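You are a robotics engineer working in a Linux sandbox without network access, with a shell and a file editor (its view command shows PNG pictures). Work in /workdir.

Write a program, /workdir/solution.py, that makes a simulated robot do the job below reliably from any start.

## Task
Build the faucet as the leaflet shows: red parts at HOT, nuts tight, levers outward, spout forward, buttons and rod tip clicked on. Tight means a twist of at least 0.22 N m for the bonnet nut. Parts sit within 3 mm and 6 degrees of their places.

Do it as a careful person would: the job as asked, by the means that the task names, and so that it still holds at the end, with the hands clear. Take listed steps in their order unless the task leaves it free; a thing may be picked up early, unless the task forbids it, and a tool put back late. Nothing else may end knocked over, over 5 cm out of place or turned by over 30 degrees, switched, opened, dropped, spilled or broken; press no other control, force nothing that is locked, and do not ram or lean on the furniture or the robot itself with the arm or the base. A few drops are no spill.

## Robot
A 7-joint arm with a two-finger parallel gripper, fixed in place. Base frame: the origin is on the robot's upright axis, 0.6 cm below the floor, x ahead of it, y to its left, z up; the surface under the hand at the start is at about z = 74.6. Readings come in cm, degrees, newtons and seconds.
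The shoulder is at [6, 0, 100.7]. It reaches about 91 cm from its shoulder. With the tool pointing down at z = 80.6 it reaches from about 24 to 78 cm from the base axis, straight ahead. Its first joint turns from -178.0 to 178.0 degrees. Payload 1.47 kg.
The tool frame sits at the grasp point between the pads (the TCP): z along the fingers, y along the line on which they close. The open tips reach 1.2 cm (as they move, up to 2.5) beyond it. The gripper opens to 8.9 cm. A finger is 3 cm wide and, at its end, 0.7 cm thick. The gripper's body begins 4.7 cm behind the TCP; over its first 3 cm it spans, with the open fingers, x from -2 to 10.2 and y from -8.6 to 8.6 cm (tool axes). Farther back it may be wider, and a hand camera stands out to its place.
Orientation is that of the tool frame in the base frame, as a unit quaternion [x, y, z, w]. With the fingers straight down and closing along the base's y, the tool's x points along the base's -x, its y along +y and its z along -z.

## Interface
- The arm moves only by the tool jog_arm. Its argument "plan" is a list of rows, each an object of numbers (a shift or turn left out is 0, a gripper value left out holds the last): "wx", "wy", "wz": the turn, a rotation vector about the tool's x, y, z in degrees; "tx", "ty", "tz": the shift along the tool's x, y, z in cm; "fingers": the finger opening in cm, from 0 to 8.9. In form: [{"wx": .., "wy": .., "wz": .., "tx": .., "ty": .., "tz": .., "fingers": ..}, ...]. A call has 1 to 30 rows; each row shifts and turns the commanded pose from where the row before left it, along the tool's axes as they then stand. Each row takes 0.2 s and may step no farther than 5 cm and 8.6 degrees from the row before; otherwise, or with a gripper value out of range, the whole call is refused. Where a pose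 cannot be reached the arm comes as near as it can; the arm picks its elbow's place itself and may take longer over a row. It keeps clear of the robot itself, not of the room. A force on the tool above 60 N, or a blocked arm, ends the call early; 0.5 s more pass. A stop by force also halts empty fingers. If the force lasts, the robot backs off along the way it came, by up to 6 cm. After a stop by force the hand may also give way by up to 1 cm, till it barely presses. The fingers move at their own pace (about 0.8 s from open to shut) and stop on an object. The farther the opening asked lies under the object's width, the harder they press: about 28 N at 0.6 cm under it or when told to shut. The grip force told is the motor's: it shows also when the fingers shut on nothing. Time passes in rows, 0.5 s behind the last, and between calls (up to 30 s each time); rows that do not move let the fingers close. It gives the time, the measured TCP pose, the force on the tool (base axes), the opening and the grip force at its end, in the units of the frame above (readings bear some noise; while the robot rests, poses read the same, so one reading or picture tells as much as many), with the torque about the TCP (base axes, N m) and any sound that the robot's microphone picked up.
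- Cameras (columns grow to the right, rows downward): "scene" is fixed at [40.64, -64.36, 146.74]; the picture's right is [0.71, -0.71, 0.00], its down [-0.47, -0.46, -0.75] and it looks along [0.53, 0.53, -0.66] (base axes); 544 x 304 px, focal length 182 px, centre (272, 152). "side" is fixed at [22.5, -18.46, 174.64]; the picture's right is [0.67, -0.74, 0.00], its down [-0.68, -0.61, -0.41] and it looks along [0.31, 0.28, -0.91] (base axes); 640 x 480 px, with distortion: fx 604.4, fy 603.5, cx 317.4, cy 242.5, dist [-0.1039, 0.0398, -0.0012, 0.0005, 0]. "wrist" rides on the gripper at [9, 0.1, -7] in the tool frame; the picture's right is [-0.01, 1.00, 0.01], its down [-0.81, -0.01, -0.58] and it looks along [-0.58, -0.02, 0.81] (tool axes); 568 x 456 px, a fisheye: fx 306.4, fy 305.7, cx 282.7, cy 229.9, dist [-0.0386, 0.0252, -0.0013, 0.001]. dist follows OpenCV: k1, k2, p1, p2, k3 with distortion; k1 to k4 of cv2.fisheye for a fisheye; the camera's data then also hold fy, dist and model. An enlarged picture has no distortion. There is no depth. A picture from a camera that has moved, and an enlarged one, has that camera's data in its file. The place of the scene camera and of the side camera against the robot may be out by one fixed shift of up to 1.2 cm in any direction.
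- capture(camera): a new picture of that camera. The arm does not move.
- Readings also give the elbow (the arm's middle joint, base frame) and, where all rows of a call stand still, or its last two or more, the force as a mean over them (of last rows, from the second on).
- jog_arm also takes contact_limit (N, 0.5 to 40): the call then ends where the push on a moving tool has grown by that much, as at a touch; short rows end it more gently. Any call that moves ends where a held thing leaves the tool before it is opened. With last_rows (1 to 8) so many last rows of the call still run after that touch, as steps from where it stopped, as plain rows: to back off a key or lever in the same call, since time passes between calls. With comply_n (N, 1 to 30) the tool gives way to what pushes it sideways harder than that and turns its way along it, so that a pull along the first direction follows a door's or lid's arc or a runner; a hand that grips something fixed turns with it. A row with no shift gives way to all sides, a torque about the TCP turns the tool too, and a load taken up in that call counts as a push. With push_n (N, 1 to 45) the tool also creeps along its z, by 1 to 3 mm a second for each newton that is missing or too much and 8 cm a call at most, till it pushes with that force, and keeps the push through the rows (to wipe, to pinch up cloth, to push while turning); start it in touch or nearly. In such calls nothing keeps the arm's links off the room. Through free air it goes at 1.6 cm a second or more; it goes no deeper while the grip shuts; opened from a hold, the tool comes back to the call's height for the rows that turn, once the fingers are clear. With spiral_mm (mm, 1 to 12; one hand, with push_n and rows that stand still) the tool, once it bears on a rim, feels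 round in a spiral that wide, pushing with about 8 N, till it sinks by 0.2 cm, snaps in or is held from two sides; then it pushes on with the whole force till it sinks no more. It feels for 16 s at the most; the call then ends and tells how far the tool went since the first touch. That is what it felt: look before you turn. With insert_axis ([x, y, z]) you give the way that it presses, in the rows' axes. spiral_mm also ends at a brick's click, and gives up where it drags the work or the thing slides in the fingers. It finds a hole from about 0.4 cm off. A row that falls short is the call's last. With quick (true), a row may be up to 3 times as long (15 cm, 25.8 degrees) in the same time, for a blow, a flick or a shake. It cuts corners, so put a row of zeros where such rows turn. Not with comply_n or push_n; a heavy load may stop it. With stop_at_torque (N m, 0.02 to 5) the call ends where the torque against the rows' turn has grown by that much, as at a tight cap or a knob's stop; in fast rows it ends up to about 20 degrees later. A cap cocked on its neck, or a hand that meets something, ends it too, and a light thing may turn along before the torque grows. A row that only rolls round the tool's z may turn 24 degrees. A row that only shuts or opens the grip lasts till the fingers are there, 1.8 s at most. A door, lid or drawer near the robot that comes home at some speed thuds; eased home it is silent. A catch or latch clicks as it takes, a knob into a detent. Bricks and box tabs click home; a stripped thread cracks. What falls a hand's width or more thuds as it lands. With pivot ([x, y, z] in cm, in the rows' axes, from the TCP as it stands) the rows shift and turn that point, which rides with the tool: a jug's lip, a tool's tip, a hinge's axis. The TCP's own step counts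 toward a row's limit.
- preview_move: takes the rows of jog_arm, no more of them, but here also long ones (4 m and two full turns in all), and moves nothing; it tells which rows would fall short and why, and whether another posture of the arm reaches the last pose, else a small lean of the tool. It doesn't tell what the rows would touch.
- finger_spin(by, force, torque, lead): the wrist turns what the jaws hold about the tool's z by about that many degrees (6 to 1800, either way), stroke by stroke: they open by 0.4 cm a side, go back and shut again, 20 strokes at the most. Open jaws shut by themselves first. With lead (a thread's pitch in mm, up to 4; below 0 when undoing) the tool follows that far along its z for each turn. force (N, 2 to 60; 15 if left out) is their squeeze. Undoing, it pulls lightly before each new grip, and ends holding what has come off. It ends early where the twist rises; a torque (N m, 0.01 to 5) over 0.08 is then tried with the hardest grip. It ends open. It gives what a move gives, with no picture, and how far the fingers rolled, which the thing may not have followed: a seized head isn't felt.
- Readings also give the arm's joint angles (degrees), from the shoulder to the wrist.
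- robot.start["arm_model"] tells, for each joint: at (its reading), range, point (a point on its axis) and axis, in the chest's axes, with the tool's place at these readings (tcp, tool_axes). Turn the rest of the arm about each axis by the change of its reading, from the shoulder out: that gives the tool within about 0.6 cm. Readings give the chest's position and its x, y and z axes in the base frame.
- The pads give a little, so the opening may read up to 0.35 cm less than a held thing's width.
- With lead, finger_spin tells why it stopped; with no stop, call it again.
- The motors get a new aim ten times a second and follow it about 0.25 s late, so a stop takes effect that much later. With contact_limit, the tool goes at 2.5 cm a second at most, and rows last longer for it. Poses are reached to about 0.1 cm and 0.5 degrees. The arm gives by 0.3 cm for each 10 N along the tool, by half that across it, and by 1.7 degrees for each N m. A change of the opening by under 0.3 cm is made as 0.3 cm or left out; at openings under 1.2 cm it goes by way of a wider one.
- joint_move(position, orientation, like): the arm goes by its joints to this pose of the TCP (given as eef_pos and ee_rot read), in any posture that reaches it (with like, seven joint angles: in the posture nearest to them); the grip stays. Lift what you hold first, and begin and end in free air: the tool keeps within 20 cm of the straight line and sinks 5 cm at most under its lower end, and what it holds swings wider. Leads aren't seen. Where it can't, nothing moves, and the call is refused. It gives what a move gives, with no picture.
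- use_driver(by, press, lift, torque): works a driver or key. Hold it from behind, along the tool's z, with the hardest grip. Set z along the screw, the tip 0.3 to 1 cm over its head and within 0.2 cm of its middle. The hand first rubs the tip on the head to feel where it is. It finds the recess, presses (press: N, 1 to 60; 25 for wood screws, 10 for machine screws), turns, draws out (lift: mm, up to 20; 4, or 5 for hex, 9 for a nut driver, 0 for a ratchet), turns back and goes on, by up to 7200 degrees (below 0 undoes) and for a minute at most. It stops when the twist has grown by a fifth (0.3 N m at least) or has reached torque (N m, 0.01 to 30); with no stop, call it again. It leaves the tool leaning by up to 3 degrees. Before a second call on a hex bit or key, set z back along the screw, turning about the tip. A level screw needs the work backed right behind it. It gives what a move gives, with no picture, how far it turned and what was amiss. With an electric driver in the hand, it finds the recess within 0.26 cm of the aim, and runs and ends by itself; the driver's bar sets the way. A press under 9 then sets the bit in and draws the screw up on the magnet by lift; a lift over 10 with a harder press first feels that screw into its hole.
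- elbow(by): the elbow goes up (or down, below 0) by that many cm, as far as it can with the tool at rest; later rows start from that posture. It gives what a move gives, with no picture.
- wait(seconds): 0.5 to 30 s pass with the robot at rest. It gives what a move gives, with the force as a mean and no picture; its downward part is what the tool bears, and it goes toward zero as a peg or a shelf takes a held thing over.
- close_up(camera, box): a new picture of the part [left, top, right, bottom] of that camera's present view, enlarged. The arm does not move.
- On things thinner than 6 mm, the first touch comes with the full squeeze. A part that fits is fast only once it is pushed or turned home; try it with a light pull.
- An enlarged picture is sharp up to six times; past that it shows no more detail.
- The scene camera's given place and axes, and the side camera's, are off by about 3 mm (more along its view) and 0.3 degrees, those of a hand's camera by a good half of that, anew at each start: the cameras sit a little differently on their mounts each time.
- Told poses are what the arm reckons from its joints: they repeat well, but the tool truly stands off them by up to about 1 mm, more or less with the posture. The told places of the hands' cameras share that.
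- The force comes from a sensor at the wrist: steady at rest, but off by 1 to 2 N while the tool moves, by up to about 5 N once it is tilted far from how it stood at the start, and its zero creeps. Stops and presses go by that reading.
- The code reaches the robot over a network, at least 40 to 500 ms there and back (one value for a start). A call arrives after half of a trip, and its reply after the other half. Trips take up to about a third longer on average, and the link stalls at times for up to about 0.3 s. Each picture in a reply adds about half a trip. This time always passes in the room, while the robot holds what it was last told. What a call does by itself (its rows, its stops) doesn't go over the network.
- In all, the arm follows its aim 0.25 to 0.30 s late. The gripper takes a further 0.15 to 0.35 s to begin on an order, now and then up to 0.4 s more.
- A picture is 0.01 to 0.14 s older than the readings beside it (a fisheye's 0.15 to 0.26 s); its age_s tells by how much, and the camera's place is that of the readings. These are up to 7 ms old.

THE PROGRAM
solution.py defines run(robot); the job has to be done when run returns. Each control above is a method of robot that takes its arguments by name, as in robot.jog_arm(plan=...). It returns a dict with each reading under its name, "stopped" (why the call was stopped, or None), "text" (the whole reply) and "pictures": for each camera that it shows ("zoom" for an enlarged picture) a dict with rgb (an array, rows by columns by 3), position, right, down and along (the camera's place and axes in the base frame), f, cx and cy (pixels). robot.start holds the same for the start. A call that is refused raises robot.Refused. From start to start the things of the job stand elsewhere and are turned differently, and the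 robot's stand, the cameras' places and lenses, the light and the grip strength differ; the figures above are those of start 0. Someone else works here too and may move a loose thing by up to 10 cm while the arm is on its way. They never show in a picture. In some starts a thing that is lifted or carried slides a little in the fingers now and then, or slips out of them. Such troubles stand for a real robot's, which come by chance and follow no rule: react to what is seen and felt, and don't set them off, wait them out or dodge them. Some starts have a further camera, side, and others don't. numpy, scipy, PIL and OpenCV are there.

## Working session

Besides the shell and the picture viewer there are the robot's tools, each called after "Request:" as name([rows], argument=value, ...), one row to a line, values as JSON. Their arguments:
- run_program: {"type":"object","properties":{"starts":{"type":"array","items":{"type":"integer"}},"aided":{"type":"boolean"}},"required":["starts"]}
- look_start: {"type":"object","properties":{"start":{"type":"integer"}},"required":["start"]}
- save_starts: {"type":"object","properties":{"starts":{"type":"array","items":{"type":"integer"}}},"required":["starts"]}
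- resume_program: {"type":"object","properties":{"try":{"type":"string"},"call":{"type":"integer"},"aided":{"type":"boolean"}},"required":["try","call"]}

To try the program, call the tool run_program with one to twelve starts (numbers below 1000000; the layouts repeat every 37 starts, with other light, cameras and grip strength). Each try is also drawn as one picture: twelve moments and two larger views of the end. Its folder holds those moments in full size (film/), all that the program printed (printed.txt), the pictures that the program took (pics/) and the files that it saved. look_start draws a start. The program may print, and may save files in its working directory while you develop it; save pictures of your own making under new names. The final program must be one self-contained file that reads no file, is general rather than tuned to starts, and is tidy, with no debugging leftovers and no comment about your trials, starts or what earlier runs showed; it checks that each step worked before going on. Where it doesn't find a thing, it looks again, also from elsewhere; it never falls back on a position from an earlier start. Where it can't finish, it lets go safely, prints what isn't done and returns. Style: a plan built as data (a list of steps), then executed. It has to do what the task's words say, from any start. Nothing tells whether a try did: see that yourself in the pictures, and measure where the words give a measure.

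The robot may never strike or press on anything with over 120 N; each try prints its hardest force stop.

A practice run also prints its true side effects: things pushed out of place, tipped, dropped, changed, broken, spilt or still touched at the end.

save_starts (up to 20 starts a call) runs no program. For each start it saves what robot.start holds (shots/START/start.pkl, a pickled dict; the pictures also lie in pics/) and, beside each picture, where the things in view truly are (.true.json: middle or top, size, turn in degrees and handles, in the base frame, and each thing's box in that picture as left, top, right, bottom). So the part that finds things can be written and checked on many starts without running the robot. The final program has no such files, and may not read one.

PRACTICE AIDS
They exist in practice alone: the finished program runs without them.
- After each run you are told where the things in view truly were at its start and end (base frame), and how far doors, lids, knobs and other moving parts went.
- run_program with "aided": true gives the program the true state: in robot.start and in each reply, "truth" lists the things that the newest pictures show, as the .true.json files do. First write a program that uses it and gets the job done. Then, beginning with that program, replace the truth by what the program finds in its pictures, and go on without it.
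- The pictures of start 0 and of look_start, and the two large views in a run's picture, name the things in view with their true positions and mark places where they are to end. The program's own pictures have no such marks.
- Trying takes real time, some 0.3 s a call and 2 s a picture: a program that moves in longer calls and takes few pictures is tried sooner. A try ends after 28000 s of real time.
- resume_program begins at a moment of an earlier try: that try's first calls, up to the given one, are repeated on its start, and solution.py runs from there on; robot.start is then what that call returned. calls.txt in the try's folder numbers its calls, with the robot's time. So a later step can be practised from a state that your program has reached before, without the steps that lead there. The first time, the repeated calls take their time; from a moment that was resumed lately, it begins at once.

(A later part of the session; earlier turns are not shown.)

```bash
cd /workdir && cat dev/h_job.py
```

```text
# ---------------------------------------------------------------- handling the parts

class Handler:
    """Finds, takes, carries and sets down the loose parts."""

    CRUISE = 9.0

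    def __init__(self, arm):
        self.arm = arm
        self.bench = self.held = self.grasp = None

    @property
    def in_hand(self):
        """The held thing's pose in the tool frame."""
        return inverse(self.grasp.frame)

    def surroundings(self, thing, kept=()):
        return Surroundings(self.arm.linkage, self.bench, thing, kept)

    def clearance(self):
        """A measure of how far a tool pose is too low to pass over the things on the table."""
        disc = cv2.getStructuringElement(cv2.MORPH_ELLIPSE, (17, 17))
        roof = np.maximum(cv2.dilate(self.bench.heights(), disc) + 2.3, 0 if self.held else self.CRUISE)
        boxes = hand_boxes(self.grasp.width if self.held else WIDEST)
        points = np.vstack([lattice(*np.linspace(low, high, 5).T) for low, high in boxes])
        if self.held:
            points = np.vstack([points, moved(self.in_hand, self.held.kind.body.skin[::5])])
        else:
            points = np.vstack([points, fingertip(2) * Z])

        def lack(tool):
            places = moved(tool, points)
            return (self.bench.level + roof[self.bench.index(places)] - places[:, 2]).max()

        return lack

    def go(self, tool, opening=None):
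        if self.held:
            self.arm.carry(tool, self.clearance())
        else:
            self.arm.travel(tool, self.clearance(), opening)

    def look_from(self, spot, points, margin, distance=27):
        """A picture of the points, taken from over a spot."""
        tool = self.arm.viewpoint(spot, distance)
        self.go(self.arm.linkage.raised(tool, max(self.clearance()(tool), 0)), WIDEST)
        return self.arm.look(points, margin)

    def look_about(self, points, margin, count=2):
        """Pictures of the points from their two sides, and a third one from before or behind them."""
        linkage, middle = self.arm.linkage, np.reshape(points, (-1, 3)).mean(0)
        outward, reach = turn(linkage.bearing(middle) * Z), linkage.range_of(middle)
        offsets = np.array([9 * Y, -9 * Y, (-11 if reach > 38 else 11) * X]) + (np.clip(reach, 24, 78) - reach) * X
        return [self.look_from(middle + moved(outward, offset), points, margin) for offset in offsets[:count]]

    def survey(self, offset=0.0):
        """Looks over the whole table."""
        arm, bench, views = self.arm, self.bench, []
        for column, y in enumerate(np.linspace(-47, 47, 6)):
            for x in (-15, 2, 19)[::1 if column % 2 else -1]:
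                spot = moved(bench.faucet, [x, y + offset, -DECK])
                if arm.linkage.range_of(spot) < 95:
                    arm.travel(arm.viewpoint(spot, 40), hand_over(bench.level + 27), WIDEST)
                    views.append(arm.look(spot, 19))
        if bench.table is None:
            bench.chart(views)
        bench.update(views, bench.table & bench.around(arm.linkage.shoulder, 96))

    def search_near(self, spot):
        self.bench.update(self.look_about(spot, 14, 3), self.bench.around(spot, 17))

    def confirm(self, thing):
        """Has a close look at a loose thing and its neighbours. Gives it as it is seen now, or None."""
        spot, radius = thing.middle, thing.kind.body.radius + 6
        self.bench.update(self.look_about(spot, radius), self.bench.around(spot, radius))
        return next((seen for seen in self.bench.all_of(thing.kind) if length(seen.middle - spot) < 1.2), None)

    def searches(self, kind, near):
        """Looks ever more widely for a thing of a kind, and pauses after each look."""
        bench = self.bench
        yield
        if kind in bench.last_seen:
            yield self.search_near(bench.last_seen[kind])
        yield self.survey(3.0)
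        bench.upset.add(kind)
        bench.doubted.clear()
        yield self.search_near(bench.last_seen.get(kind, near))
        covers = [thing for thing in bench.loose if thing.kind.body in (SPOUT, HANDLE) and thing.kind is not kind]
        for cover in sorted(covers, key=lambda thing: -thing.kind.body.radius):
            spot = cover.middle
            self.clear_away(cover)
            yield self.search_near(spot)
        yield self.survey(-6.0)
        for spot in moved(bench.faucet, lattice((-10, 14), (0, *both_ways(24, 48)), [-DECK])):
            yield self.search_near(spot)

    def locate(self, kind, near):
        """A loose thing of a kind, just seen."""
        for _ in self.searches(kind, near):
            for _ in range(3):
                known = min(self.bench.all_of(kind), key=lambda thing: length(thing.middle - near), default=None)
                seen = known and self.confirm(known)
                if seen:
                    return seen
            trace("note", "search", kind.name)
        raise Impasse(f"no {kind.name} was found")

    def sighted(self, thing):
        """The pose of a thing that lies before the fingers, from a new picture."""
        body = thing.kind.body
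        view = self.arm.look(thing.skin, 0.8)
        screens = [(t.kind.body, t.frame) for t in self.bench.fixed + self.bench.loose
                   if t is not thing and length(t.skin - thing.middle).min() < body.radius + 5]
        tilt, swivel = thing.play
        frame, share = refine([view], body, thing.frame, [0.15, 0.15, 0.01 + 0.05 * tilt, tilt, tilt, swivel],
                              0.2 + 0.1 * tilt, screens)
        hidden = len(view.outline(body, frame, screens)[0]) < 0.5 * len(view.outline(body, frame)[0])
        trace("sighted", thing, frame, share, hidden)
        if hidden:
            return thing.frame
        if share < 0.7 * thing.kind.least or body.apart(frame, thing.frame) > 0.5 + 0.3 * tilt:
            raise Setback(f"the {thing.kind.name} is no longer where it was")
        return frame

    def pick(self, thing, move):
        arm, grasp = self.arm, move.grasp
        thing.frame = move.start.frame
        self.bench.doubted.append(Thing(thing.kind, thing.frame))
        self.bench.balked.append(thing.frame @ grasp.frame)
        self.go(thing.frame @ grasp.frame @ shift(-APPROACH * Z), move.start.opening)
        thing.frame = self.sighted(thing)
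        tool = thing.frame @ grasp.frame
        if not arm.feel(tool):
            arm.trim(tool)
            if thing.kind.body is ROD and thing.side:
                # The pads only get past the middle of so thin a thing with the fingertips on the table.
                arm.feel(shift(-0.2 * Z) @ arm.aim, 3.0)
        elif length((tool - arm.tool)[:3, 3]) > 0.25:
            raise Setback(f"the fingers met something on the way to the {thing.kind.name}")
        thing.frame = self.sighted(thing)
        arm.grip(0)
        if abs(arm.opening - grasp.width) > 0.25:
            raise Setback(f"the fingers missed the {thing.kind.name}")
        off_middle = (inverse(arm.tool) @ thing.frame @ grasp.frame @ shift(2 * Z))[1, 3]
        self.held, self.grasp = thing, grasp._replace(frame=inverse(thing.frame) @ arm.tool @ shift(off_middle * Y))
        arm.held_width = grasp.width
        self.bench.loose = [other for other in self.bench.loose if other is not thing]
        del self.bench.doubted[-1], self.bench.balked[-1]
        arm.move(shift(2.3 * Z) @ arm.aim, step=0.6)

    def check_hold(self):
        """Sees how the held thing now sits in the fingers. Tells whether it has slid."""
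        body, lopsided = self.held.kind.body, not self.held.kind.lathed
        if abs(self.arm.opening - self.grasp.width) > 0.3:
            raise Setback(f"the {self.held.kind.name} has slipped")
        view = self.arm.look(moved(self.arm.tool @ self.in_hand, body.skin), min(0.7 + body.radius / 4, 1.6))
        pivot, down, telling = 1.8 * Z, unit(-view.tool[2, :3] * [1, 0, 1]), ROD_ENDS if body is ROD else body

        def fitted(shape, frame, slide, tilt):
            spread = [*(0.04 + slide * np.abs(down)), 0.4, tilt, lopsided]
            change, share = adjust(lambda x: [(view, shape, view.tool @ nudged(frame, x, pivot), ())], spread, 0.15)
            return nudged(frame, change, pivot), share

        centred, _ = fitted(body, self.in_hand, 0, 0.1)
        kept, share = fitted(telling, centred, 0.06, 0.3 + lopsided)
        # One picture tells little of depth, so a plain slide downward is preferred to one aside or to a tilt.
        leeway = 30 if lopsided else 0 if body is ROD else 9
        tilts = ticks(leeway, 3)
        steps = lattice(ticks(1.6, 0.05) + 0.4, ticks(leeway / 50, 0.1), ticks(0.06 * (body is ROD), 0.03))
        rough = best_fit([view], telling, [view.tool @ nudged(centred, np.r_[0, 0, 0, a * Y], pivot) for a in tilts],
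                         steps @ [down, np.cross(Y, down), Y] @ view.tool[:3, :3].T, min(0.08, telling.gap),
                         handicaps=np.abs(steps) @ [0.03, 0.3, 0] + 0.02 * np.sqrt(np.abs(tilts))[:, None])
        slid, slid_share = fitted(telling, inverse(view.tool) @ rough, 0.15, 0.5 + leeway / 10)
        trace("hold", self.in_hand, kept, share, slid, slid_share)
        has_slid = slid_share > share + 0.1
        self.grasp = self.grasp._replace(frame=inverse(slid if has_slid else kept))
        return has_slid

    def let_go(self, opening, idle):
        """Opens the fingers once no force is left on them, and draws back. Gives the thing."""
        arm, thing = self.arm, self.held
        arm.relax(idle)
        thing.frame, self.held = arm.tool @ self.in_hand, None
        arm.grip(opening)
        self.withdraw()
        return thing

    def withdraw(self):
        self.arm.move(self.arm.aim @ shift(-APPROACH * Z), step=1.0)

    def free_places(self, thing, up):
        """Poses for a thing, with this side up, on a clear spot of the table that is in easy reach."""
        bench = self.bench
        free = (bench.table & (bench.heights() <= 0) & ~bench.around(bench.faucet[:3, 3], 15)
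                & (moved(inverse(bench.faucet), bench.cells)[..., 0] > -20))
        merit = (np.minimum(bench.depth_in(free), thing.kind.body.radius + 9) - 0.02 * length(bench.cells - thing.middle)
                 - 0.3 * np.maximum(np.abs(self.arm.linkage.range_of(bench.cells) - 50) - 8, 0))
        spot = bench.cells[np.unravel_index(merit.argmax(), merit.shape)]
        rest = thing.kind.rests(up)[0]
        return [shift(spot) @ turn(yaw * Z) @ rest for yaw in range(0, 360, 30)]

    def set_down(self, stance):
        arm, bench = self.arm, self.bench
        self.go(shift(2.5 * Z) @ stance.frame @ self.grasp.frame)
        self.check_hold()
        idle, tool = arm.force, stance.frame @ self.grasp.frame
        arm.feel(shift(0.6 * Z) @ tool)
        arm.sink(shift(-2.5 * Z) @ tool, 2.5 + self.held.kind.body.radius / 3, idle)
        if arm.force[2] - idle[2] < 2:
            bench.table &= ~bench.around(tool[:3, 3], 8)
            raise Setback("there is no table under the part")
        if self.held.side >= len(self.held.kind.ups):
            bench.upset.add(self.held.kind)
        thing = self.let_go(stance.opening, idle)
        thing.frame = shift((bench.level - thing.skin[:, 2].min()) * Z) @ thing.frame
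        bench.loose.append(thing)

    def take(self, thing, move, kept=()):
        """Picks a thing up for a move, or else clears away a thing that is in the way. Tells which it did."""
        blockers = self.surroundings(thing, kept).blockers(move)
        trace("take", thing, move, blockers)
        if blockers:
            self.clear_away(blockers[0], (*kept, thing))
        else:
            self.pick(thing, move)
        return not blockers

    def clear_away(self, thing, kept=()):
        seen = self.confirm(thing)
        if seen:
            self.set_aside(seen, kept)

    def moves_aside(self, thing, kept, goals):
        """Moves that take a thing to a clear spot.

        The first ones lay it so that it can go on to the goals, the next ones so that it can be stood up.
        """
        kind, surroundings = thing.kind, self.surroundings(thing, kept)
        starts, upright = kind.alike(thing.frame), self.free_places(thing, kind.ups[0])
        for grasps, ends in ((kind.firm_grasps, goals), (kind.grasps, upright)) if goals else ():
            for side, up in enumerate(kind.sides):
                onward = [surroundings.best_move(grasps, [place], ends) for place in self.free_places(thing, up)]
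                onward = sorted(filter(None, onward), key=lambda move: move.cost)
                for rise in (0, 0.7, 1.4) if side >= len(kind.ups) else [0]:
                    for move in onward:
                        yield surroundings.best_move(kind.grasps, starts, [shift(rise * Z) @ move.start.frame])
        for spins in (starts, kind.alike(thing.frame, 4)):
            yield surroundings.best_move(kind.grasps, spins, self.free_places(thing, kind.sides[thing.side]))

    def set_aside(self, thing, kept=(), goals=()):
        move = next(filter(None, self.moves_aside(thing, kept, goals)), None)
        if not move:
            self.drag_out(thing)
        elif self.take(thing, move, kept):
            self.set_down(move.goal)

    def presses_on(self, thing, way):
        """Grasps that have the shut fingertips just over a thing's top, or over the far slope of a tube."""
        skin, middle = thing.skin, thing.middle
        crest = skin[skin[:, 2] > skin[:, 2].max() - 0.15]
        spots, costs, spins = [crest[length(crest - middle).argmin()]], [0], range(0, 360, 10)
        if thing.kind.body is SPOUT:
            spots = moved(thing.frame, SPOUT_LINE[3::4]) + 0.75 * Z - 0.6 * unit(way)
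            costs = length(spots - middle) + 8 * np.abs(unit(np.gradient(spots, axis=0)) @ unit(way))
            spins = heading(-way) + ticks(40, 20)
        tilts = [(0, (1.3, 0.8, 0, -0.8, -1.3))] * (len(spots) == 1) + [(lean, [1.35]) for lean in (15, 30, 40, 48)]
        presses = [press for spot, cost in zip(spots, costs) for lean, offsets in tilts for press in
                   pinches(spot + 0.7 * Z, 0, 0, spins, [lean], offsets, cost + lean / 20, inverse(thing.frame))]
        return sorted(presses, key=lambda press: press.cost)

    def drag_out(self, thing):
        """Draws a thing that is hemmed in or too far off into the open, with the fingertips pressed on it."""
        arm, bench, skin = self.arm, self.bench, thing.skin
        bench.doubted.append(Thing(thing.kind, thing.frame))
        surroundings = self.surroundings(thing, bench.loose)
        walls = cKDTree(np.vstack([surroundings.points[surroundings.points[:, 2] > skin[:, 2].min() + 0.3],
                                   bench.cells[~bench.table]])[:, :2])

        def merit(way):
            room = sum(np.sqrt(walls.query((skin + share * way)[:, :2])[0].min()) for share in (0.1, 0.3, 0.6, 1))
            return room - 0.5 * max(arm.linkage.range_of(thing.middle + way) - 70, 0)

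        way = shift(max(4 * circle(24), key=merit))
< truncated lines 284-429 >
...name == part.host] or [self.bench.posts]
        host = min(hosts, key=lambda thing: length(thing.middle - mouth))
        held = self.held.kind.body
        view = self.arm.look(host.skin[length(host.skin - mouth) < held.radius + 3], 0.7)
        screens = self.screens(host) + [(held, view.tool @ self.in_hand)]
        if host.kind.body is ROD:
            frame, share = self.leaning([view], host, screens)
        else:
            frame, share = refine([view], host.kind.body, host.frame, [0.08, 0.08, 0.01, 0, 0, 0], 0.15, screens)
        trace("host", host, frame, share)
        frame = frame if share > 0.25 else host.frame
        spot = (mouth[2] - frame[2, 3]) * Z if part.host else moved(inverse(host.frame), mouth)
        return (moved(frame, spot) - mouth) * [1, 1, 0]

    def insert(self, part, stance):
        """Puts the held part on or in its host and lets go of it."""
        arm = self.arm

        def tool_for(height, offset):
            return shift(offset + (height - part.release) * Z) @ stance.frame @ self.grasp.frame

        def left():
            return self.height_of(arm.tool @ self.in_hand) - part.release

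        past_rod = -0.8 * self.bench.faucet[:3, 0] if part.kind in ("ring", "spout") else np.zeros(3)
        drops = part.release > part.place[2, 3] + 1
        hover = part.entry + (4.0 if part.kind in ("nut", "handle") else 2.0)
        self.go(tool_for(hover, past_rod))
        for push in np.minimum(part.push * np.array([1, 1.5, 3]), FIRM_PUSH):
            if self.check_hold() and self.surroundings(self.held).stance(stance.frame, self.grasp).cost == np.inf:
                raise Setback("it has slid too far in the fingers")
            offset = self.mouth_offset(part)
            idle, goal = arm.force, tool_for(part.release - (0 if drops else 0.6), offset)
            if not arm.feel(tool_for(part.entry + 0.35, offset + past_rod)):
                arm.feel(tool_for(part.entry + 0.3, offset))
                arm.trim(tool_for(part.entry + 0.3, offset))
            arm.sink(tool_for(part.entry - 0.5, offset), 7, idle)
            if left() < part.entry - part.release - 0.15:
                arm.sink(goal, min(push, FIRM_PUSH / 2), idle)
                if left() > 0.05:
                    arm.sink(goal, push, idle)
            trace("sunk", self, left(), idle)
            if 0.25 < left() < hover - part.release - 1 and part is not LIFT_ROD:
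                arm.relax(idle)
                arm.call("jog_arm", plan=[{}] * 3, push_n=8, spiral_mm=4, insert_axis=(-arm.tool[2, :3]).tolist())
                if length((arm.tool - goal)[:2, 3]) < 0.6:
                    goal[:2, 3] = arm.tool[:2, 3]
                    arm.sink(goal, push, idle)
                trace("spiral", self, left(), idle)
            if left() <= 0.25:
                return self.record(part, self.let_go(stance.opening, idle))
            arm.relax(idle)
            arm.move(shift((hover - part.release - left()) * Z) @ arm.aim, step=0.6)
            arm.move(tool_for(hover, past_rod))
        raise Setback("it does not go on")

    def inspect(self, part):
        """The part as it is seen at its place on the faucet, straight or cocked, or None."""
        thing = Thing(KINDS[part.kind], self.place_of(part))
        kind, place = thing.kind, thing.frame
        if kind.body is SEAT:
            view = self.look_from(thing.middle, thing.skin, 2.0, 22)
            bore, rim = (view.sample(view.smooth, moved(place, hoop(*at))).mean(0) for at in ((0.4, 1.4), (1.05, 3)))
            trace("note", "bore", bore, rim)
            return thing if bore[0] - bore[2] < 0.3 * (rim[0] - rim[2]) else None
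        swivels = kind.body in (SPOUT, HANDLE)
        views = self.look_about(np.vstack([thing.skin, moved(place @ turn(180 * swivels * Z), kind.body.skin),
                                           moved(place, circle(8) * 7 * swivels + kind.body.middle[2] * Z)]), 2.0)
        return self.recognise(part, views)

    def recognise(self, part, views):
        """The part as these views show it on its post, or None."""
        kind, place = KINDS[part.kind], self.place_of(part)
        screens, swivel = self.screens(self.fitted.get(part.title)), 2 * (kind.body in (SPOUT, HANDLE))
        rises = np.arange(-0.1, min(part.entry - part.place[2, 3], 3.2), 0.15)
        if swivel:
            frames = [place @ turn(yaw * Z) for yaw in range(0, 360, 3)]
            place = pose(best_fit(views, kind.body, frames, rises[:, None] * Z, 0.12, screens)[:3, :3], place[:3, 3])
        thing = Thing(kind, place)
        for tilt, aside, least in ((0, 0.3, 1.2), (15, 0.6, 1.5)):
            if kind.body is ROD:
                thing.frame, share = self.leaning(views, thing, screens)
            else:
                yaws = ticks(swivel, 1) * (1 + tilt / 8)
                frames = [place @ turn(lean) @ turn(yaw * Z) for lean in square(tilt, 5) for yaw in yaws]
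                frame = best_fit(views, kind.body, frames, lattice(*[ticks(aside, 0.15)] * 2, rises), 0.1, screens)
                spread = [0.15, 0.15, 0.2, 0.3 + tilt / 5, 0.3 + tilt / 5, 2 * swivel]
                thing.frame, share = refine(views, kind.body, frame, spread, 0.15, screens)
            colour = colour_match(views, kind.marks, thing.frame, square(0, 1))[0]
            trace("inspect", self, part, thing, share, colour)
            if share * colour ** 0.5 > least * (kind.least if kind.marks else max(kind.least, 0.26)):
                return thing
        return None

    def reach_for(self, thing, grasps, starts, goals):
        """The best move with a thing on the faucet; loose parts that are in its way are cleared away."""
        for _ in range(3):
            move = self.surroundings(thing).best_move(grasps, starts, goals)
            if not move:
                break
            blockers = move.start.blockers + move.goal.blockers
            if not blockers:
                return move
            self.clear_away(blockers[0])
        raise Setback("the fingers can't get at it")

    def close_in(self, tool, opening):
        """Brings the open fingers round a thing on the faucet. Gives the force in free air."""
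        self.bench.balked.append(tool)
        self.go(tool @ shift(-APPROACH * Z), opening)
        idle = self.arm.rest()
        if self.arm.feel(tool):
            raise Setback("the fingers met something on the way to it")
        self.bench.balked.pop()
        self.arm.trim(tool)
        return idle

    def tighten(self, part, nut):
        """Screws a nut down till it resists with more than the twist asked for."""
        arm = self.arm
        frames = nut.kind.alike(self.place_of(part, self.height_of(nut.frame)))
        move = self.reach_for(nut, pinches(0.9 * Z, 0.5, 3.36, leans=[0], offsets=[0]), frames, frames)
        idle = self.close_in(move.start.frame @ move.grasp.frame, 4.2)
        for _ in range(3):
            reply = arm.call("finger_spin", by=1800, force=25, torque=SPIN_TORQUE, lead=2)
            trace("spin", self, reply)
            arm.rest()
            no_twist, twist = arm.state["torque"][2], 0.0
            arm.grip(0)
            arm.relax(idle)
            first = arm.aim
            for _ in range(12):
                if twist < PROOF_TORQUE:
                    arm.move(arm.aim @ turn(0.45 * Z))
                    twist = arm.state["torque"][2] - no_twist
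                    trace("twist", twist)
            arm.grip(4.2)
            arm.move(first)
            if twist >= PROOF_TORQUE:
                self.finished.add(part.title)
                break
        self.withdraw()

    def click(self, part, thing):
        """Presses a part home with the shut fingertips."""
        arm = self.arm
        top = thing.kind.body.skin[:, 2].max()
        frames = thing.kind.alike(shift(moved(thing.frame, top * Z) - top * Z))
        move = self.reach_for(thing, pinches((top + 0.6) * Z, 0, 0, leans=[0], offsets=[0]), frames, frames)
        tool = move.start.frame @ move.grasp.frame
        self.go(tool, 0)
        idle, clicks = arm.rest(), arm.clicks
        push = arm.sink(shift((part.place[2, 3] - self.height_of(thing.frame) - 2) * Z) @ tool, FIRM_PUSH, idle)
        trace("pressed", self, idle)
        proud = self.height_of(arm.tool) - fingertip(0) - top - part.place[2, 3]
        home = push > 0.6 * FIRM_PUSH and -0.25 < proud < (0.25 if push > 0.9 * FIRM_PUSH else 0.07)
        arm.relax(idle)
        self.withdraw()
        if home and arm.clicks == clicks and part.title not in self.finished:
            if part.host == "rod":
                self.turn_rod_over(part)
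            else:
                self.finished.add(part.title)

    def take_off(self, part, up, rise):
        """Takes a fitted part off again, and sets it on the table with this side up."""
        thing = self.fitted[part.title]
        places = [shift(rise * Z) @ place for place in self.free_places(thing, up)]
        move = self.reach_for(thing, thing.kind.grasps, thing.kind.alike(thing.frame), places)
        trace("take", thing, move, [])
        self.pick(thing, move)
        self.record(part, None)
        self.set_down(move.goal)
        return thing

    def turn_rod_over(self, tip):
        """The tip catches on only one end of the rod: takes both off, and calls the other end the top."""
        print(f"{tip.title}: it does not catch on this end of the rod")
        self.take_off(tip, Z, 0)
        rod = self.take_off(LIFT_ROD, X, 0.7)
        rod.frame = rod.frame @ shift(2 * ROD.middle) @ turn(180 * X)

    def straighten(self, part, thing):
        """Takes hold of a fitted part, and turns or tilts it on its post till it stands as it should."""
        arm, kind = self.arm, thing.kind
        goal = self.place_of(part, self.height_of(thing.frame))
        start = pose(goal[:3, :3], thing.frame[:3, 3]) if kind.lathed else pose(thing.frame[:3, :3], goal[:3, 3])
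        grasps = [grasp._replace(frame=spin @ grasp.frame) for grasp in kind.grasps for spin in kind.alike(np.eye(4))]
        move = self.reach_for(thing, grasps, [start], [goal])
        trace("take", thing, move, [])
        idle = self.close_in(start @ move.grasp.frame, move.start.opening)
        arm.grip(0)
        for frame in line_of_poses(start, goal, 0.3, 4):
            arm.move(frame @ move.grasp.frame, step=0.3)
        arm.trim(goal @ move.grasp.frame)
        arm.relax(idle)
        arm.grip(move.goal.opening)
        self.withdraw()

    def reseat(self, part, thing):
        """Lifts off a part that has not gone home, and puts it on anew."""
        kind = thing.kind
        move = self.reach_for(thing, kind.firm_grasps, kind.alike(thing.frame),
                              kind.alike(self.place_of(part, part.release)))
        trace("take", thing, move, [])
        self.pick(thing, move)
        self.record(part, None)
        self.insert(part, move.goal)

    def remedy(self, part, thing, strictness):
        """What a part that is seen on the faucet still needs, or None."""
        error = inverse(self.place_of(part)) @ thing.frame
        if angle_between(error[:3, 2], Z) > 5 and part.title not in self.finished:
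            return self.reseat
        if part.finish and (part.title not in self.finished or error[2, 3] > 0.3):
            return getattr(self, part.finish)
        if error[2, 3] > 0.3 and part.title not in self.finished:
            return self.reseat
        turned = 0 if thing.kind.lathed else abs(heading(error[:3, 0])) / 6
        aside = length(error[:2, 3]) / 0.3 if part.host == "rod" else 0
        return self.straighten if max(turned, aside) * strictness > 1 else None

    def record(self, part, thing):
        """Notes what, if anything, is at a part's place."""
        old = self.fitted.pop(part.title, None)
        self.bench.fixed = [other for other in self.bench.fixed if other is not old]
        if thing:
            self.fitted[part.title] = thing
            self.bench.fixed.append(thing)
            self.bench.loose = [other for other in self.bench.loose if not thing.matches(other)]

    def make_room(self, part):
        """Clears away the loose parts that would be hard to get at under this one."""
        kind = KINDS[part.kind]
        overhang = cKDTree(Thing(kind, self.place_of(part)).skin[:, :2])
        for thing in list(self.bench.loose):
            under = overhang.query(thing.skin[:, :2])[0].min() < 1.5
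            if under and thing.kind.grasps and thing.kind is not kind and thing in self.bench.loose:
                self.clear_away(thing)

    def fit(self, part):
        """Works on a part till it is seen and felt to be as it should."""
        strictness = 1.8
        for attempt in range(self.ROUNDS):
            clicks = self.arm.clicks
            try:
                if attempt == 0:
                    self.make_room(part)
                thing = self.inspect(part) if part.title in self.brought else None
                self.record(part, thing)
                if not thing:
                    self.finished.discard(part.title)
                    if attempt and part.host == "rod":
                        self.fit(LIFT_ROD)
                    stance = self.fetch(KINDS[part.kind], self.place_of(part, part.release))
                    self.brought.add(part.title)
                    self.insert(part, stance)
                elif remedy := self.remedy(part, thing, strictness):
                    trace("note", remedy.__name__)
                    strictness = max(1.1, strictness - 0.25 * (remedy == self.straighten))
                    remedy(part, thing)
                else:
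                    thing.frame[2, 3] = self.place_of(part)[2, 3]
                    return self.finished.add(part.title)
            except Setback as setback:
                print(f"{part.title}: {setback}")
                self.recover()
            if part.finish == "click" and self.arm.clicks > clicks:
                self.finished.add(part.title)
        raise Impasse(f"the {part.title} could not be fitted")


# ---------------------------------------------------------------- the plan

Step = namedtuple("Step", "title action arguments")

PLAN = [
    Step("find the faucet and its parts", Fitter.look_over, ()),
    *[Step(f"fit the {part.title}", Fitter.fit, (part,)) for part in PARTS],
    *[Step(f"check that the {part.title} still stands right", Fitter.fit, (part,))
      for part in PARTS if part.kind in ("rod tip", "spout", "handle")],
]


def run(robot):
    fitter, to_do = Fitter(Arm(robot)), list(PLAN)
    try:
        while to_do:
            to_do[0].action(fitter, *to_do[0].arguments)
            to_do.pop(0)
    except (Setback, Impasse) as trouble:
        print(f"Stopped: {trouble}.")
    try:
        fitter.stand_clear()
    except Setback as setback:
        print(f"The hand may not be clear: {setback}.")
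    print(f"Not done: {'; '.join(step.title for step in to_do)}." if to_do else "The faucet is built.")
```

```bash
cd /workdir && sed -n 280,432p dev/h_job.py
```

```text
            room = sum(np.sqrt(walls.query((skin + share * way)[:, :2])[0].min()) for share in (0.1, 0.3, 0.6, 1))
            return room - 0.5 * max(arm.linkage.range_of(thing.middle + way) - 70, 0)

        way = shift(max(4 * circle(24), key=merit))
        move = surroundings.best_move(self.presses_on(thing, way[:3, 3]), [thing.frame], [way @ thing.frame])
        if not move:
            raise Setback(f"the fingers can't get at the {thing.kind.name}")
        trace("take", thing, move, [])
        tool = thing.frame @ move.grasp.frame
        self.go(tool, 0)
        idle = arm.rest()
        arm.sink(shift(-1.5 * Z) @ tool, 3 + thing.kind.body.radius, idle)
        trace("pressed", self, idle)
        lowest = skin[:, 2].min() + 0.35 if thing.kind.body is SPOUT else skin[:, 2].max() - 0.3
        if not lowest < moved(arm.tool, box_corners(hand_boxes(0)))[:, 2].min() < skin[:, 2].max() + 0.45:
            raise Setback(f"the {thing.kind.name} is not where it seemed to be")
        arm.move(way @ arm.aim, step=0.4)
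        trace("pressed", self, idle)
        arm.relax(idle)
        thing.frame = way @ thing.frame
        self.withdraw()

    def fetch(self, kind, place):
        """Takes a thing of a kind in a grasp that can bring it to a place. Gives the stance there."""
        goals, near = kind.alike(place), place[:3, 3]
        for _ in range(7):
            thing = self.locate(kind, near)
            move = self.surroundings(thing).best_move(kind.firm_grasps, kind.alike(thing.frame), goals)
            if not move:
                self.set_aside(thing, goals=goals)
            elif self.take(thing, move):
                return move.goal
            near = thing.middle
        raise Setback(f"the {kind.name} can't be taken in a way that fits")

    def put_away(self):
        """Sets the held thing down on the table, however it sits in the fingers."""
        arm, thing = self.arm, self.held
        arm.held_width = arm.opening
        arm.slide(shift(3 * Z) @ arm.aim, 1.0)
        self.grasp = self.grasp._replace(width=arm.opening)
        thing.frame = arm.tool @ self.in_hand
        for up in thing.kind.sides:
            stance = self.surroundings(thing).best_stance(self.free_places(thing, up), self.grasp)
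            if stance.cost < np.inf:
                break
        else:
            spot = self.free_places(thing, thing.kind.ups[0])[0][:3, 3]
            tool = pointing_down(spot, arm.linkage.bearing(spot))
            lowest = moved(tool, [*moved(self.in_hand, thing.kind.body.skin), fingertip(arm.opening) * Z])[:, 2].min()
            stance = Stance(0, shift((self.bench.level - lowest) * Z) @ tool @ self.in_hand, arm.opening + 1.6, [])
        self.set_down(stance)

    def recover(self):
        """Empties the hand and brings it to free air, then looks what has changed round it."""
        arm, bench = self.arm, self.bench
        spot = np.r_[arm.tool[:2, 3], bench.level]
        for _ in range(4):
            try:
                arm.rest()
                if self.held and arm.opening > 0.35:
                    return self.put_away()
                if self.held:
                    bench.upset.add(self.held.kind)
                    bench.last_seen[self.held.kind] = spot
                self.held = None
                arm.grip(arm.opening + 0.6)
                arm.slide(arm.aim @ shift(-3 * Z), 1.0)
                return self.search_near(spot)
            except Setback as setback:
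                print(f"while backing off: {setback}")
        raise Impasse("the hand can't be brought clear")

    def stand_clear(self):
        """Lowers whatever is still held till it bears, lets go, and lifts the hand away."""
        arm = self.arm
        if self.held and arm.opening > 0.35:
            arm.feel(shift((self.bench.level - arm.tool[2, 3]) * Z) @ arm.aim, 3.0)
            arm.grip(arm.opening + 1.0)
        self.held = None
        level = self.bench.level if self.bench else TABLE_ABOUT
        arm.grip(max(arm.opening, 1.2))
        arm.move(arm.linkage.raised(arm.aim, max(hand_over(level + 30)(arm.aim), 0)))


# ---------------------------------------------------------------- the job

FIRM_PUSH = 48.0
SPIN_TORQUE, PROOF_TORQUE = 0.32, 0.26

# place: the fitted part's pose in the faucet's frame, with HOT at +y; entry: its height when it meets
# its host; release: the height at which it is let go; push: the force that the fingers put it on
# with; host: the kind that it is centred on, if not the posts; finish: what is done to it then.
Part = namedtuple("Part", "title kind place entry release push host finish", defaults=(None, None))
SIDES = [("HOT", "red", SPAN), ("COLD", "blue", -SPAN)]
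PARTS = [
    Part("cover plate", "cover plate", shift([0, 0, 0]), 5.2, 0.0, 10),
    *[Part(f"{side} seat", "seat", shift([0, y, 1.2]), 4.2, 3.6, 6) for side, _, y in SIDES],
    *[Part(f"{side} cartridge", f"{colour} cartridge", shift([0, y, 2.6]), 4.2, 2.6, FIRM_PUSH)
      for side, colour, y in SIDES],
    *[Part(f"{side} bonnet nut", "nut", shift([0, y, 3.4]), 6.1, 4.0, 6, finish="tighten") for side, _, y in SIDES],
    Part("lift rod", "rod", shift([GUIDE, 0, 0]), 1.8, 0.0, 6),
    Part("rod tip", "rod tip", shift([GUIDE, 0, 6.2]), 7.2, 6.35, 6, "rod", "click"),
    Part("spout ring", "ring", shift([0, 0, 1.8]), 5.2, 3.4, 6),
    Part("spout", "spout", shift([0, 0, 2.7]), 5.2, 2.7, 12),
    *[Part(f"{side} handle", "handle", shift([0, y, 1.9]) @ turn(np.sign(y) * 90 * Z), 5.0, 1.9, 14, "nut")
      for side, _, y in SIDES],
    *[Part(f"{side} button", f"{colour} button", shift([0, y, 7.5]), 8.2, 7.65, 8, "handle", "click")
      for side, colour, y in SIDES],
]
LIFT_ROD = next(part for part in PARTS if part.kind == "rod")


class Fitter(Handler):
    """Fits the parts to the faucet."""

    ROUNDS = 20

    def __init__(self, arm):
        super().__init__(arm)
        self.hot = None
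        self.brought, self.fitted, self.finished = set(), {}, set()

    def look_over(self):
        faucet, self.hot = find_faucet(self.arm)
        self.bench = Bench(faucet)
        self.survey()

    def place_of(self, part, height=None):
        rise, mirror = 0 if height is None else height - part.place[2, 3], np.diag([1, self.hot, 1, 1])
        return shift(rise * Z) @ self.bench.faucet @ mirror @ part.place @ mirror

    def height_of(self, frame):
        return frame[2, 3] - self.bench.faucet[2, 3]

    def screens(self, thing):
        """The fitted things that may hide some of this one."""
        return [(t.kind.body, t.frame) for t in (self.bench.posts, *self.fitted.values()) if t is not thing]

    def leaning(self, views, rod, screens):
        """The pose of the rod, which leans a little in its guide, and how well it fits the views."""
        upright = shift(rod.frame[:3, 3])
        frame = best_fit(views, ROD, [upright @ turn(lean) for lean in square(3, 1)], square(0, 1), 0.06, screens)
        lean, share = adjust(lambda x: [(view, ROD, frame @ turn(x), screens) for view in views], [1, 1, 0], 0.1)
        return frame @ turn(lean), share

    def mouth_offset(self, part):
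        """How far from its nominal place the camera sees the spot where the held part has to go on."""
        mouth = self.place_of(part, part.entry)[:3, 3]
        hosts = [t for t in self.bench.fixed if t.kind.name == part.host] or [self.bench.posts]
        host = min(hosts, key=lambda thing: length(thing.middle - mouth))
        held = self.held.kind.body
        view = self.arm.look(host.skin[length(host.skin - mouth) < held.radius + 3], 0.7)
```

```bash
cd /workdir && cat dev/g_grasp.py && sed -n 1,140p dev/d_arm.py
```

```text
# ---------------------------------------------------------------- choosing a grasp

Stance = namedtuple("Stance", "cost frame opening blockers")
Move = namedtuple("Move", "cost grasp start goal")
NO_STANCE = Stance(np.inf, None, 0.0, [])
APPROACH = 4.5


class Surroundings:
    """What the hand and a thing that it holds may run into. Loose parts can be cleared away, unless kept."""

    TOUCH, ROOMY, BLOCKER = 0.1, 0.7, 12.0

    def __init__(self, linkage, bench, thing, kept=()):
        self.linkage, self.level, self.balked, self.body = linkage, bench.level, bench.balked, thing.kind.body
        self.things = [other for other in bench.fixed + bench.loose if other is not thing]
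        self.movable = np.array([t in bench.loose and t not in kept and bool(t.kind.grasps) for t in self.things])
        clouds = [self.shaft(other) for other in self.things]
        self.points = np.vstack(clouds)
        self.owners = np.repeat(np.arange(len(clouds)), [len(cloud) for cloud in clouds])
        self._stances = {}

    def shaft(self, thing):
        """Points on a thing and under its overhangs."""
        skin = thing.skin
        if thing.kind.body not in (SPOUT, HANDLE):
            return skin
        under = np.vstack([skin[k::7] - k * Z for k in range(1, 9)])
        return np.vstack([skin, under[under[:, 2] > self.level]])

    def above(self, frame):
        """Which of the movable things overhang the thing in this pose."""
        middle = moved(frame, self.body.middle)
        near = self.movable[self.owners] & (self.points[:, 2] > middle[2])
        apart, _ = cKDTree(moved(frame, self.body.skin)[:, :2]).query(self.points[near, :2], distance_upper_bound=0.18)
        return np.bincount(self.owners[near][np.isfinite(apart)], minlength=len(self.things)) > 3

    def stance(self, frame, grasp):
        """What it costs to have the hand in this grasp on the thing in this pose."""
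        tool = frame @ grasp.frame
        heights = moved(tool, box_corners(hand_boxes(grasp.width)))[:, 2] - self.level
        headroom = heights[8 * FINGER_BOXES:].min()
        if heights.min() < min(0.19, grasp.width / 8) or headroom < 1.2:
            return NO_STANCE
        points = moved(inverse(tool), self.points)
        x, y, z = points.T
        near = (z < 3.3) & (np.abs(y) < 10) & (np.abs(x) < np.where(z < -1, 14, 2.3))
        points, owners, own = points[near], self.owners[near], moved(inverse(grasp.frame), self.body.skin[::3])
        best = NO_STANCE
        for play in (0.25, 0.5, 0.8):
            opening = grasp.width + 2 * play
            gaps = np.full(len(self.things), self.ROOMY)
            np.minimum.at(gaps, owners, hand_gaps(points, opening, grasp.width))
            cleared = self.movable & (gaps < self.TOUCH)
            if gaps[~cleared].min() < self.TOUCH:
                break
            least = min(gaps[~cleared].min(), hand_gaps(own, opening, opening).min())
            cost = 4 * ramp(least, self.ROOMY, self.TOUCH) ** 2 + self.BLOCKER * cleared.sum() + 0.8 - play
            if least >= self.TOUCH and cost < best.cost:
                best = Stance(cost, frame, opening, [self.things[k] for k in np.flatnonzero(cleared)])
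        angles = None if best is NO_STANCE else self.linkage.solve(tool)
        on_the_way = (shift(3.5 * Z) @ tool, tool @ shift(-(APPROACH + 1) * Z))
        if angles is None or any(self.linkage.solve(passed) is None for passed in on_the_way):
            return NO_STANCE
        balks = sum(length((tool - other)[:3, 3]) < 2 and length(turn_of(inverse(other) @ tool)) < 25
                    for other in self.balked)
        awkward = (angles[6] / 200) ** 2 + 8 * ramp(angles[0], 97, 115) + 6 * abs(tool[2, 1])
        return best._replace(cost=best.cost + awkward + 5 * ramp(headroom, 4, 1.2) + balks ** 2)

    def best_stance(self, frames, grasp):
        key = np.array([*frames, grasp.frame]).tobytes()
        if key not in self._stances:
            self._stances[key] = min((self.stance(frame, grasp) for frame in frames), key=lambda stance: stance.cost)
        return self._stances[key]

    def best_move(self, grasps, starts, goals):
        """The cheapest way to take the thing from one of the starts to one of the goals, or None."""
        best = Move(np.inf, None, None, None)
        for grasp in grasps:
            if grasp.cost + 1.5 > best.cost:
                break
            start = self.best_stance(starts, grasp)
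            if grasp.cost + start.cost < best.cost:
                goal = self.best_stance(goals, grasp)
                if grasp.cost + goal.cost + start.cost < best.cost:
                    best = Move(grasp.cost + goal.cost + start.cost, grasp, start, goal)
        return best if best.grasp else None

    def blockers(self, move):
        """The things that have to be cleared away for a move."""
        overhanging = np.flatnonzero(self.above(move.start.frame) | self.above(move.goal.frame))
        return [self.things[k] for k in overhanging] + move.start.blockers + move.goal.blockers


# ---------------------------------------------------------------- the arm

class Setback(Exception):
    """Something did not go as planned; the step may be tried again."""


class Refusal(Setback):
    """The robot refused a call."""


class Impasse(Exception):
    """The job can't be finished."""


def pointing_down(position, yaw, lean=0.0):
    """A tool pose with x (the camera's side) at this heading and the fingers leaning that way."""
    return shift(position) @ turn(yaw * Z) @ turn(-lean * Y) @ turn(180 * X)


def line_of_poses(start, end, step=3.0, swivel=7.0):
    change = turn_of(inverse(start) @ end)
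    way = end[:3, 3] - start[:3, 3]
    count = int(np.ceil(max(length(way) / step, length(change) / swivel, 1e-6)))
    return [shift(way * k / count) @ start @ turn(change * k / count) for k in range(1, count + 1)]


class Linkage:
    """The arm's kinematics, with the elbow kept on top."""

    FREE = [0, 1, 3, 4, 5, 6]
    WRIST, REACH = -24.7 * Z, 71.0

    def __init__(self, start):
        model = start["arm_model"]
        chest = pose(np.transpose(start["chest axes"]), start["chest position"])
        self.at, self.limits = np.array(model["at"]), np.array(model["range"]) + [8, -8]
        self.limits[5, 0], self.limits[6] = 6, self.limits[6] + [10, -10]
        self.points = moved(chest, model["point"])
        self.axes = unit(np.array(model["axis"]) @ chest[:3, :3].T)
        self.tool = chest @ pose(Rotation.from_matrix(np.transpose(model["tool_axes"])).as_matrix(), model["tcp"])
        self.shoulder = self.points[0]

    def bearing(self, point):
        return heading(point - self.shoulder)

    def range_of(self, point):
        return length((point - self.shoulder)[..., :2])

    def raised(self, tool, rise):
        """The pose lifted by so much, and drawn in as far as the arm's reach demands."""
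        wrist = moved(tool, self.WRIST) + rise * Z - self.shoulder
        beyond = length(wrist[:2]) - np.sqrt(max((self.REACH - 0.5) ** 2 - wrist[2] ** 2, 0))
        return shift(rise * Z - np.clip(beyond, 0, abs(rise)) * unit(wrist * [1, 1, 0])) @ tool

    def forward(self, angles):
        """The tool's pose and how it changes with each joint (cm and degrees a degree)."""
        chain, points, axes = np.eye(4), [], []
        for point, axis, change in zip(self.points, self.axes, angles - self.at):
            points.append(moved(chain, point))
            axes.append(chain[:3, :3] @ axis)
            joint = turn(axis * change)
            joint[:3, 3] = point - joint[:3, :3] @ point
            chain = chain @ joint
        tool = chain @ self.tool
        return tool, np.hstack([np.radians(np.cross(axes, tool[:3, 3] - points)), axes]).T

    def solve(self, tool):
        """Joint angles for a tool pose, or None if it is not in easy reach."""
        wrist = moved(tool, self.WRIST)
        if length(wrist - self.shoulder) > self.REACH:
            return None
        bearing = self.bearing(wrist)
        angles = np.array([bearing, 15, 0, 105, 0, 60, 0], float)
        upright = swing(tool[:3, 2], -Z) @ tool
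        angles[6] = wrapped(bearing - heading(upright[:3, 0]))
        for _ in range(25):
            here, slopes = self.forward(angles)
            error = np.r_[tool[:3, 3] - here[:3, 3], turn_of(tool @ inverse(here))]
            if length(error) < 0.02:
                angles[6] = wrapped(angles[6])
                within = (angles > self.limits[:, 0]).all() and (angles < self.limits[:, 1]).all()
                return angles if within and angles[3] > 40 else None
            slopes = slopes[:, self.FREE]
            step = np.linalg.solve(slopes.T @ slopes + 1e-4 * np.eye(6), slopes.T @ error)
            angles[self.FREE] += step * min(1, 25 / np.abs(step).max())
        return None


class Arm:
    """The robot's controls, in terms of poses in the base frame."""

    SIGHT, NOTCH, GIVE = 17, 0.3, 0.06

    def __init__(self, robot):
        self.robot, self.state = robot, robot.start
        self.linkage = Linkage(robot.start)
        self.lens = robot.start["pictures"]["wrist"]
        self.mounts = [inverse(self.tool) @ camera_pose(self.lens)]
        self.mount_error = np.eye(4)
        self.aim = self.tool
        self.clicks = 0
        self.held_width = 0.0

    @property
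    def tool(self):
        return pose(Rotation.from_quat(self.state["ee_rot"]).as_matrix(), self.state["eef_pos"])

    @property
    def joints(self):
        return np.array(self.state["joint angles"], float)

    @property
    def opening(self):
        return self.state["grip_width"]

    @property
    def force(self):
        return np.array(self.state.get("mean force", self.state["force"]), float)

    @property
    def mount(self):
        """The camera's told pose in the tool frame, as a mean over the rounded readings."""
        mounts = np.array(self.mounts)
        return pose(Rotation.from_matrix(mounts[:, :3, :3]).mean().as_matrix(), mounts[:, :3, 3].mean(0))

    def call(self, control, aim=None, **arguments):
        """Calls a control that is to leave the tool commanded to the aim. Gives the reply."""
        try:
            reply = getattr(self.robot, control)(**arguments)
        except self.robot.Refused as refusal:
            raise Refusal(f"{control} was refused: {refusal}") from refusal
        self.state = reply
        self.clicks += any(sound in str(reply.get("heard")) for sound in ("snap", "click"))
        self.aim = self.tool if aim is None or reply["stopped"] else aim
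        if "left the tool" in str(reply["stopped"]) or self.held_width and self.opening < self.held_width / 2:
            self.held_width = 0.0
            raise Setback("the part slipped out of the fingers")
        return reply

    def slide(self, goal, step=3.0, opening=None, settle=0, **options):
```

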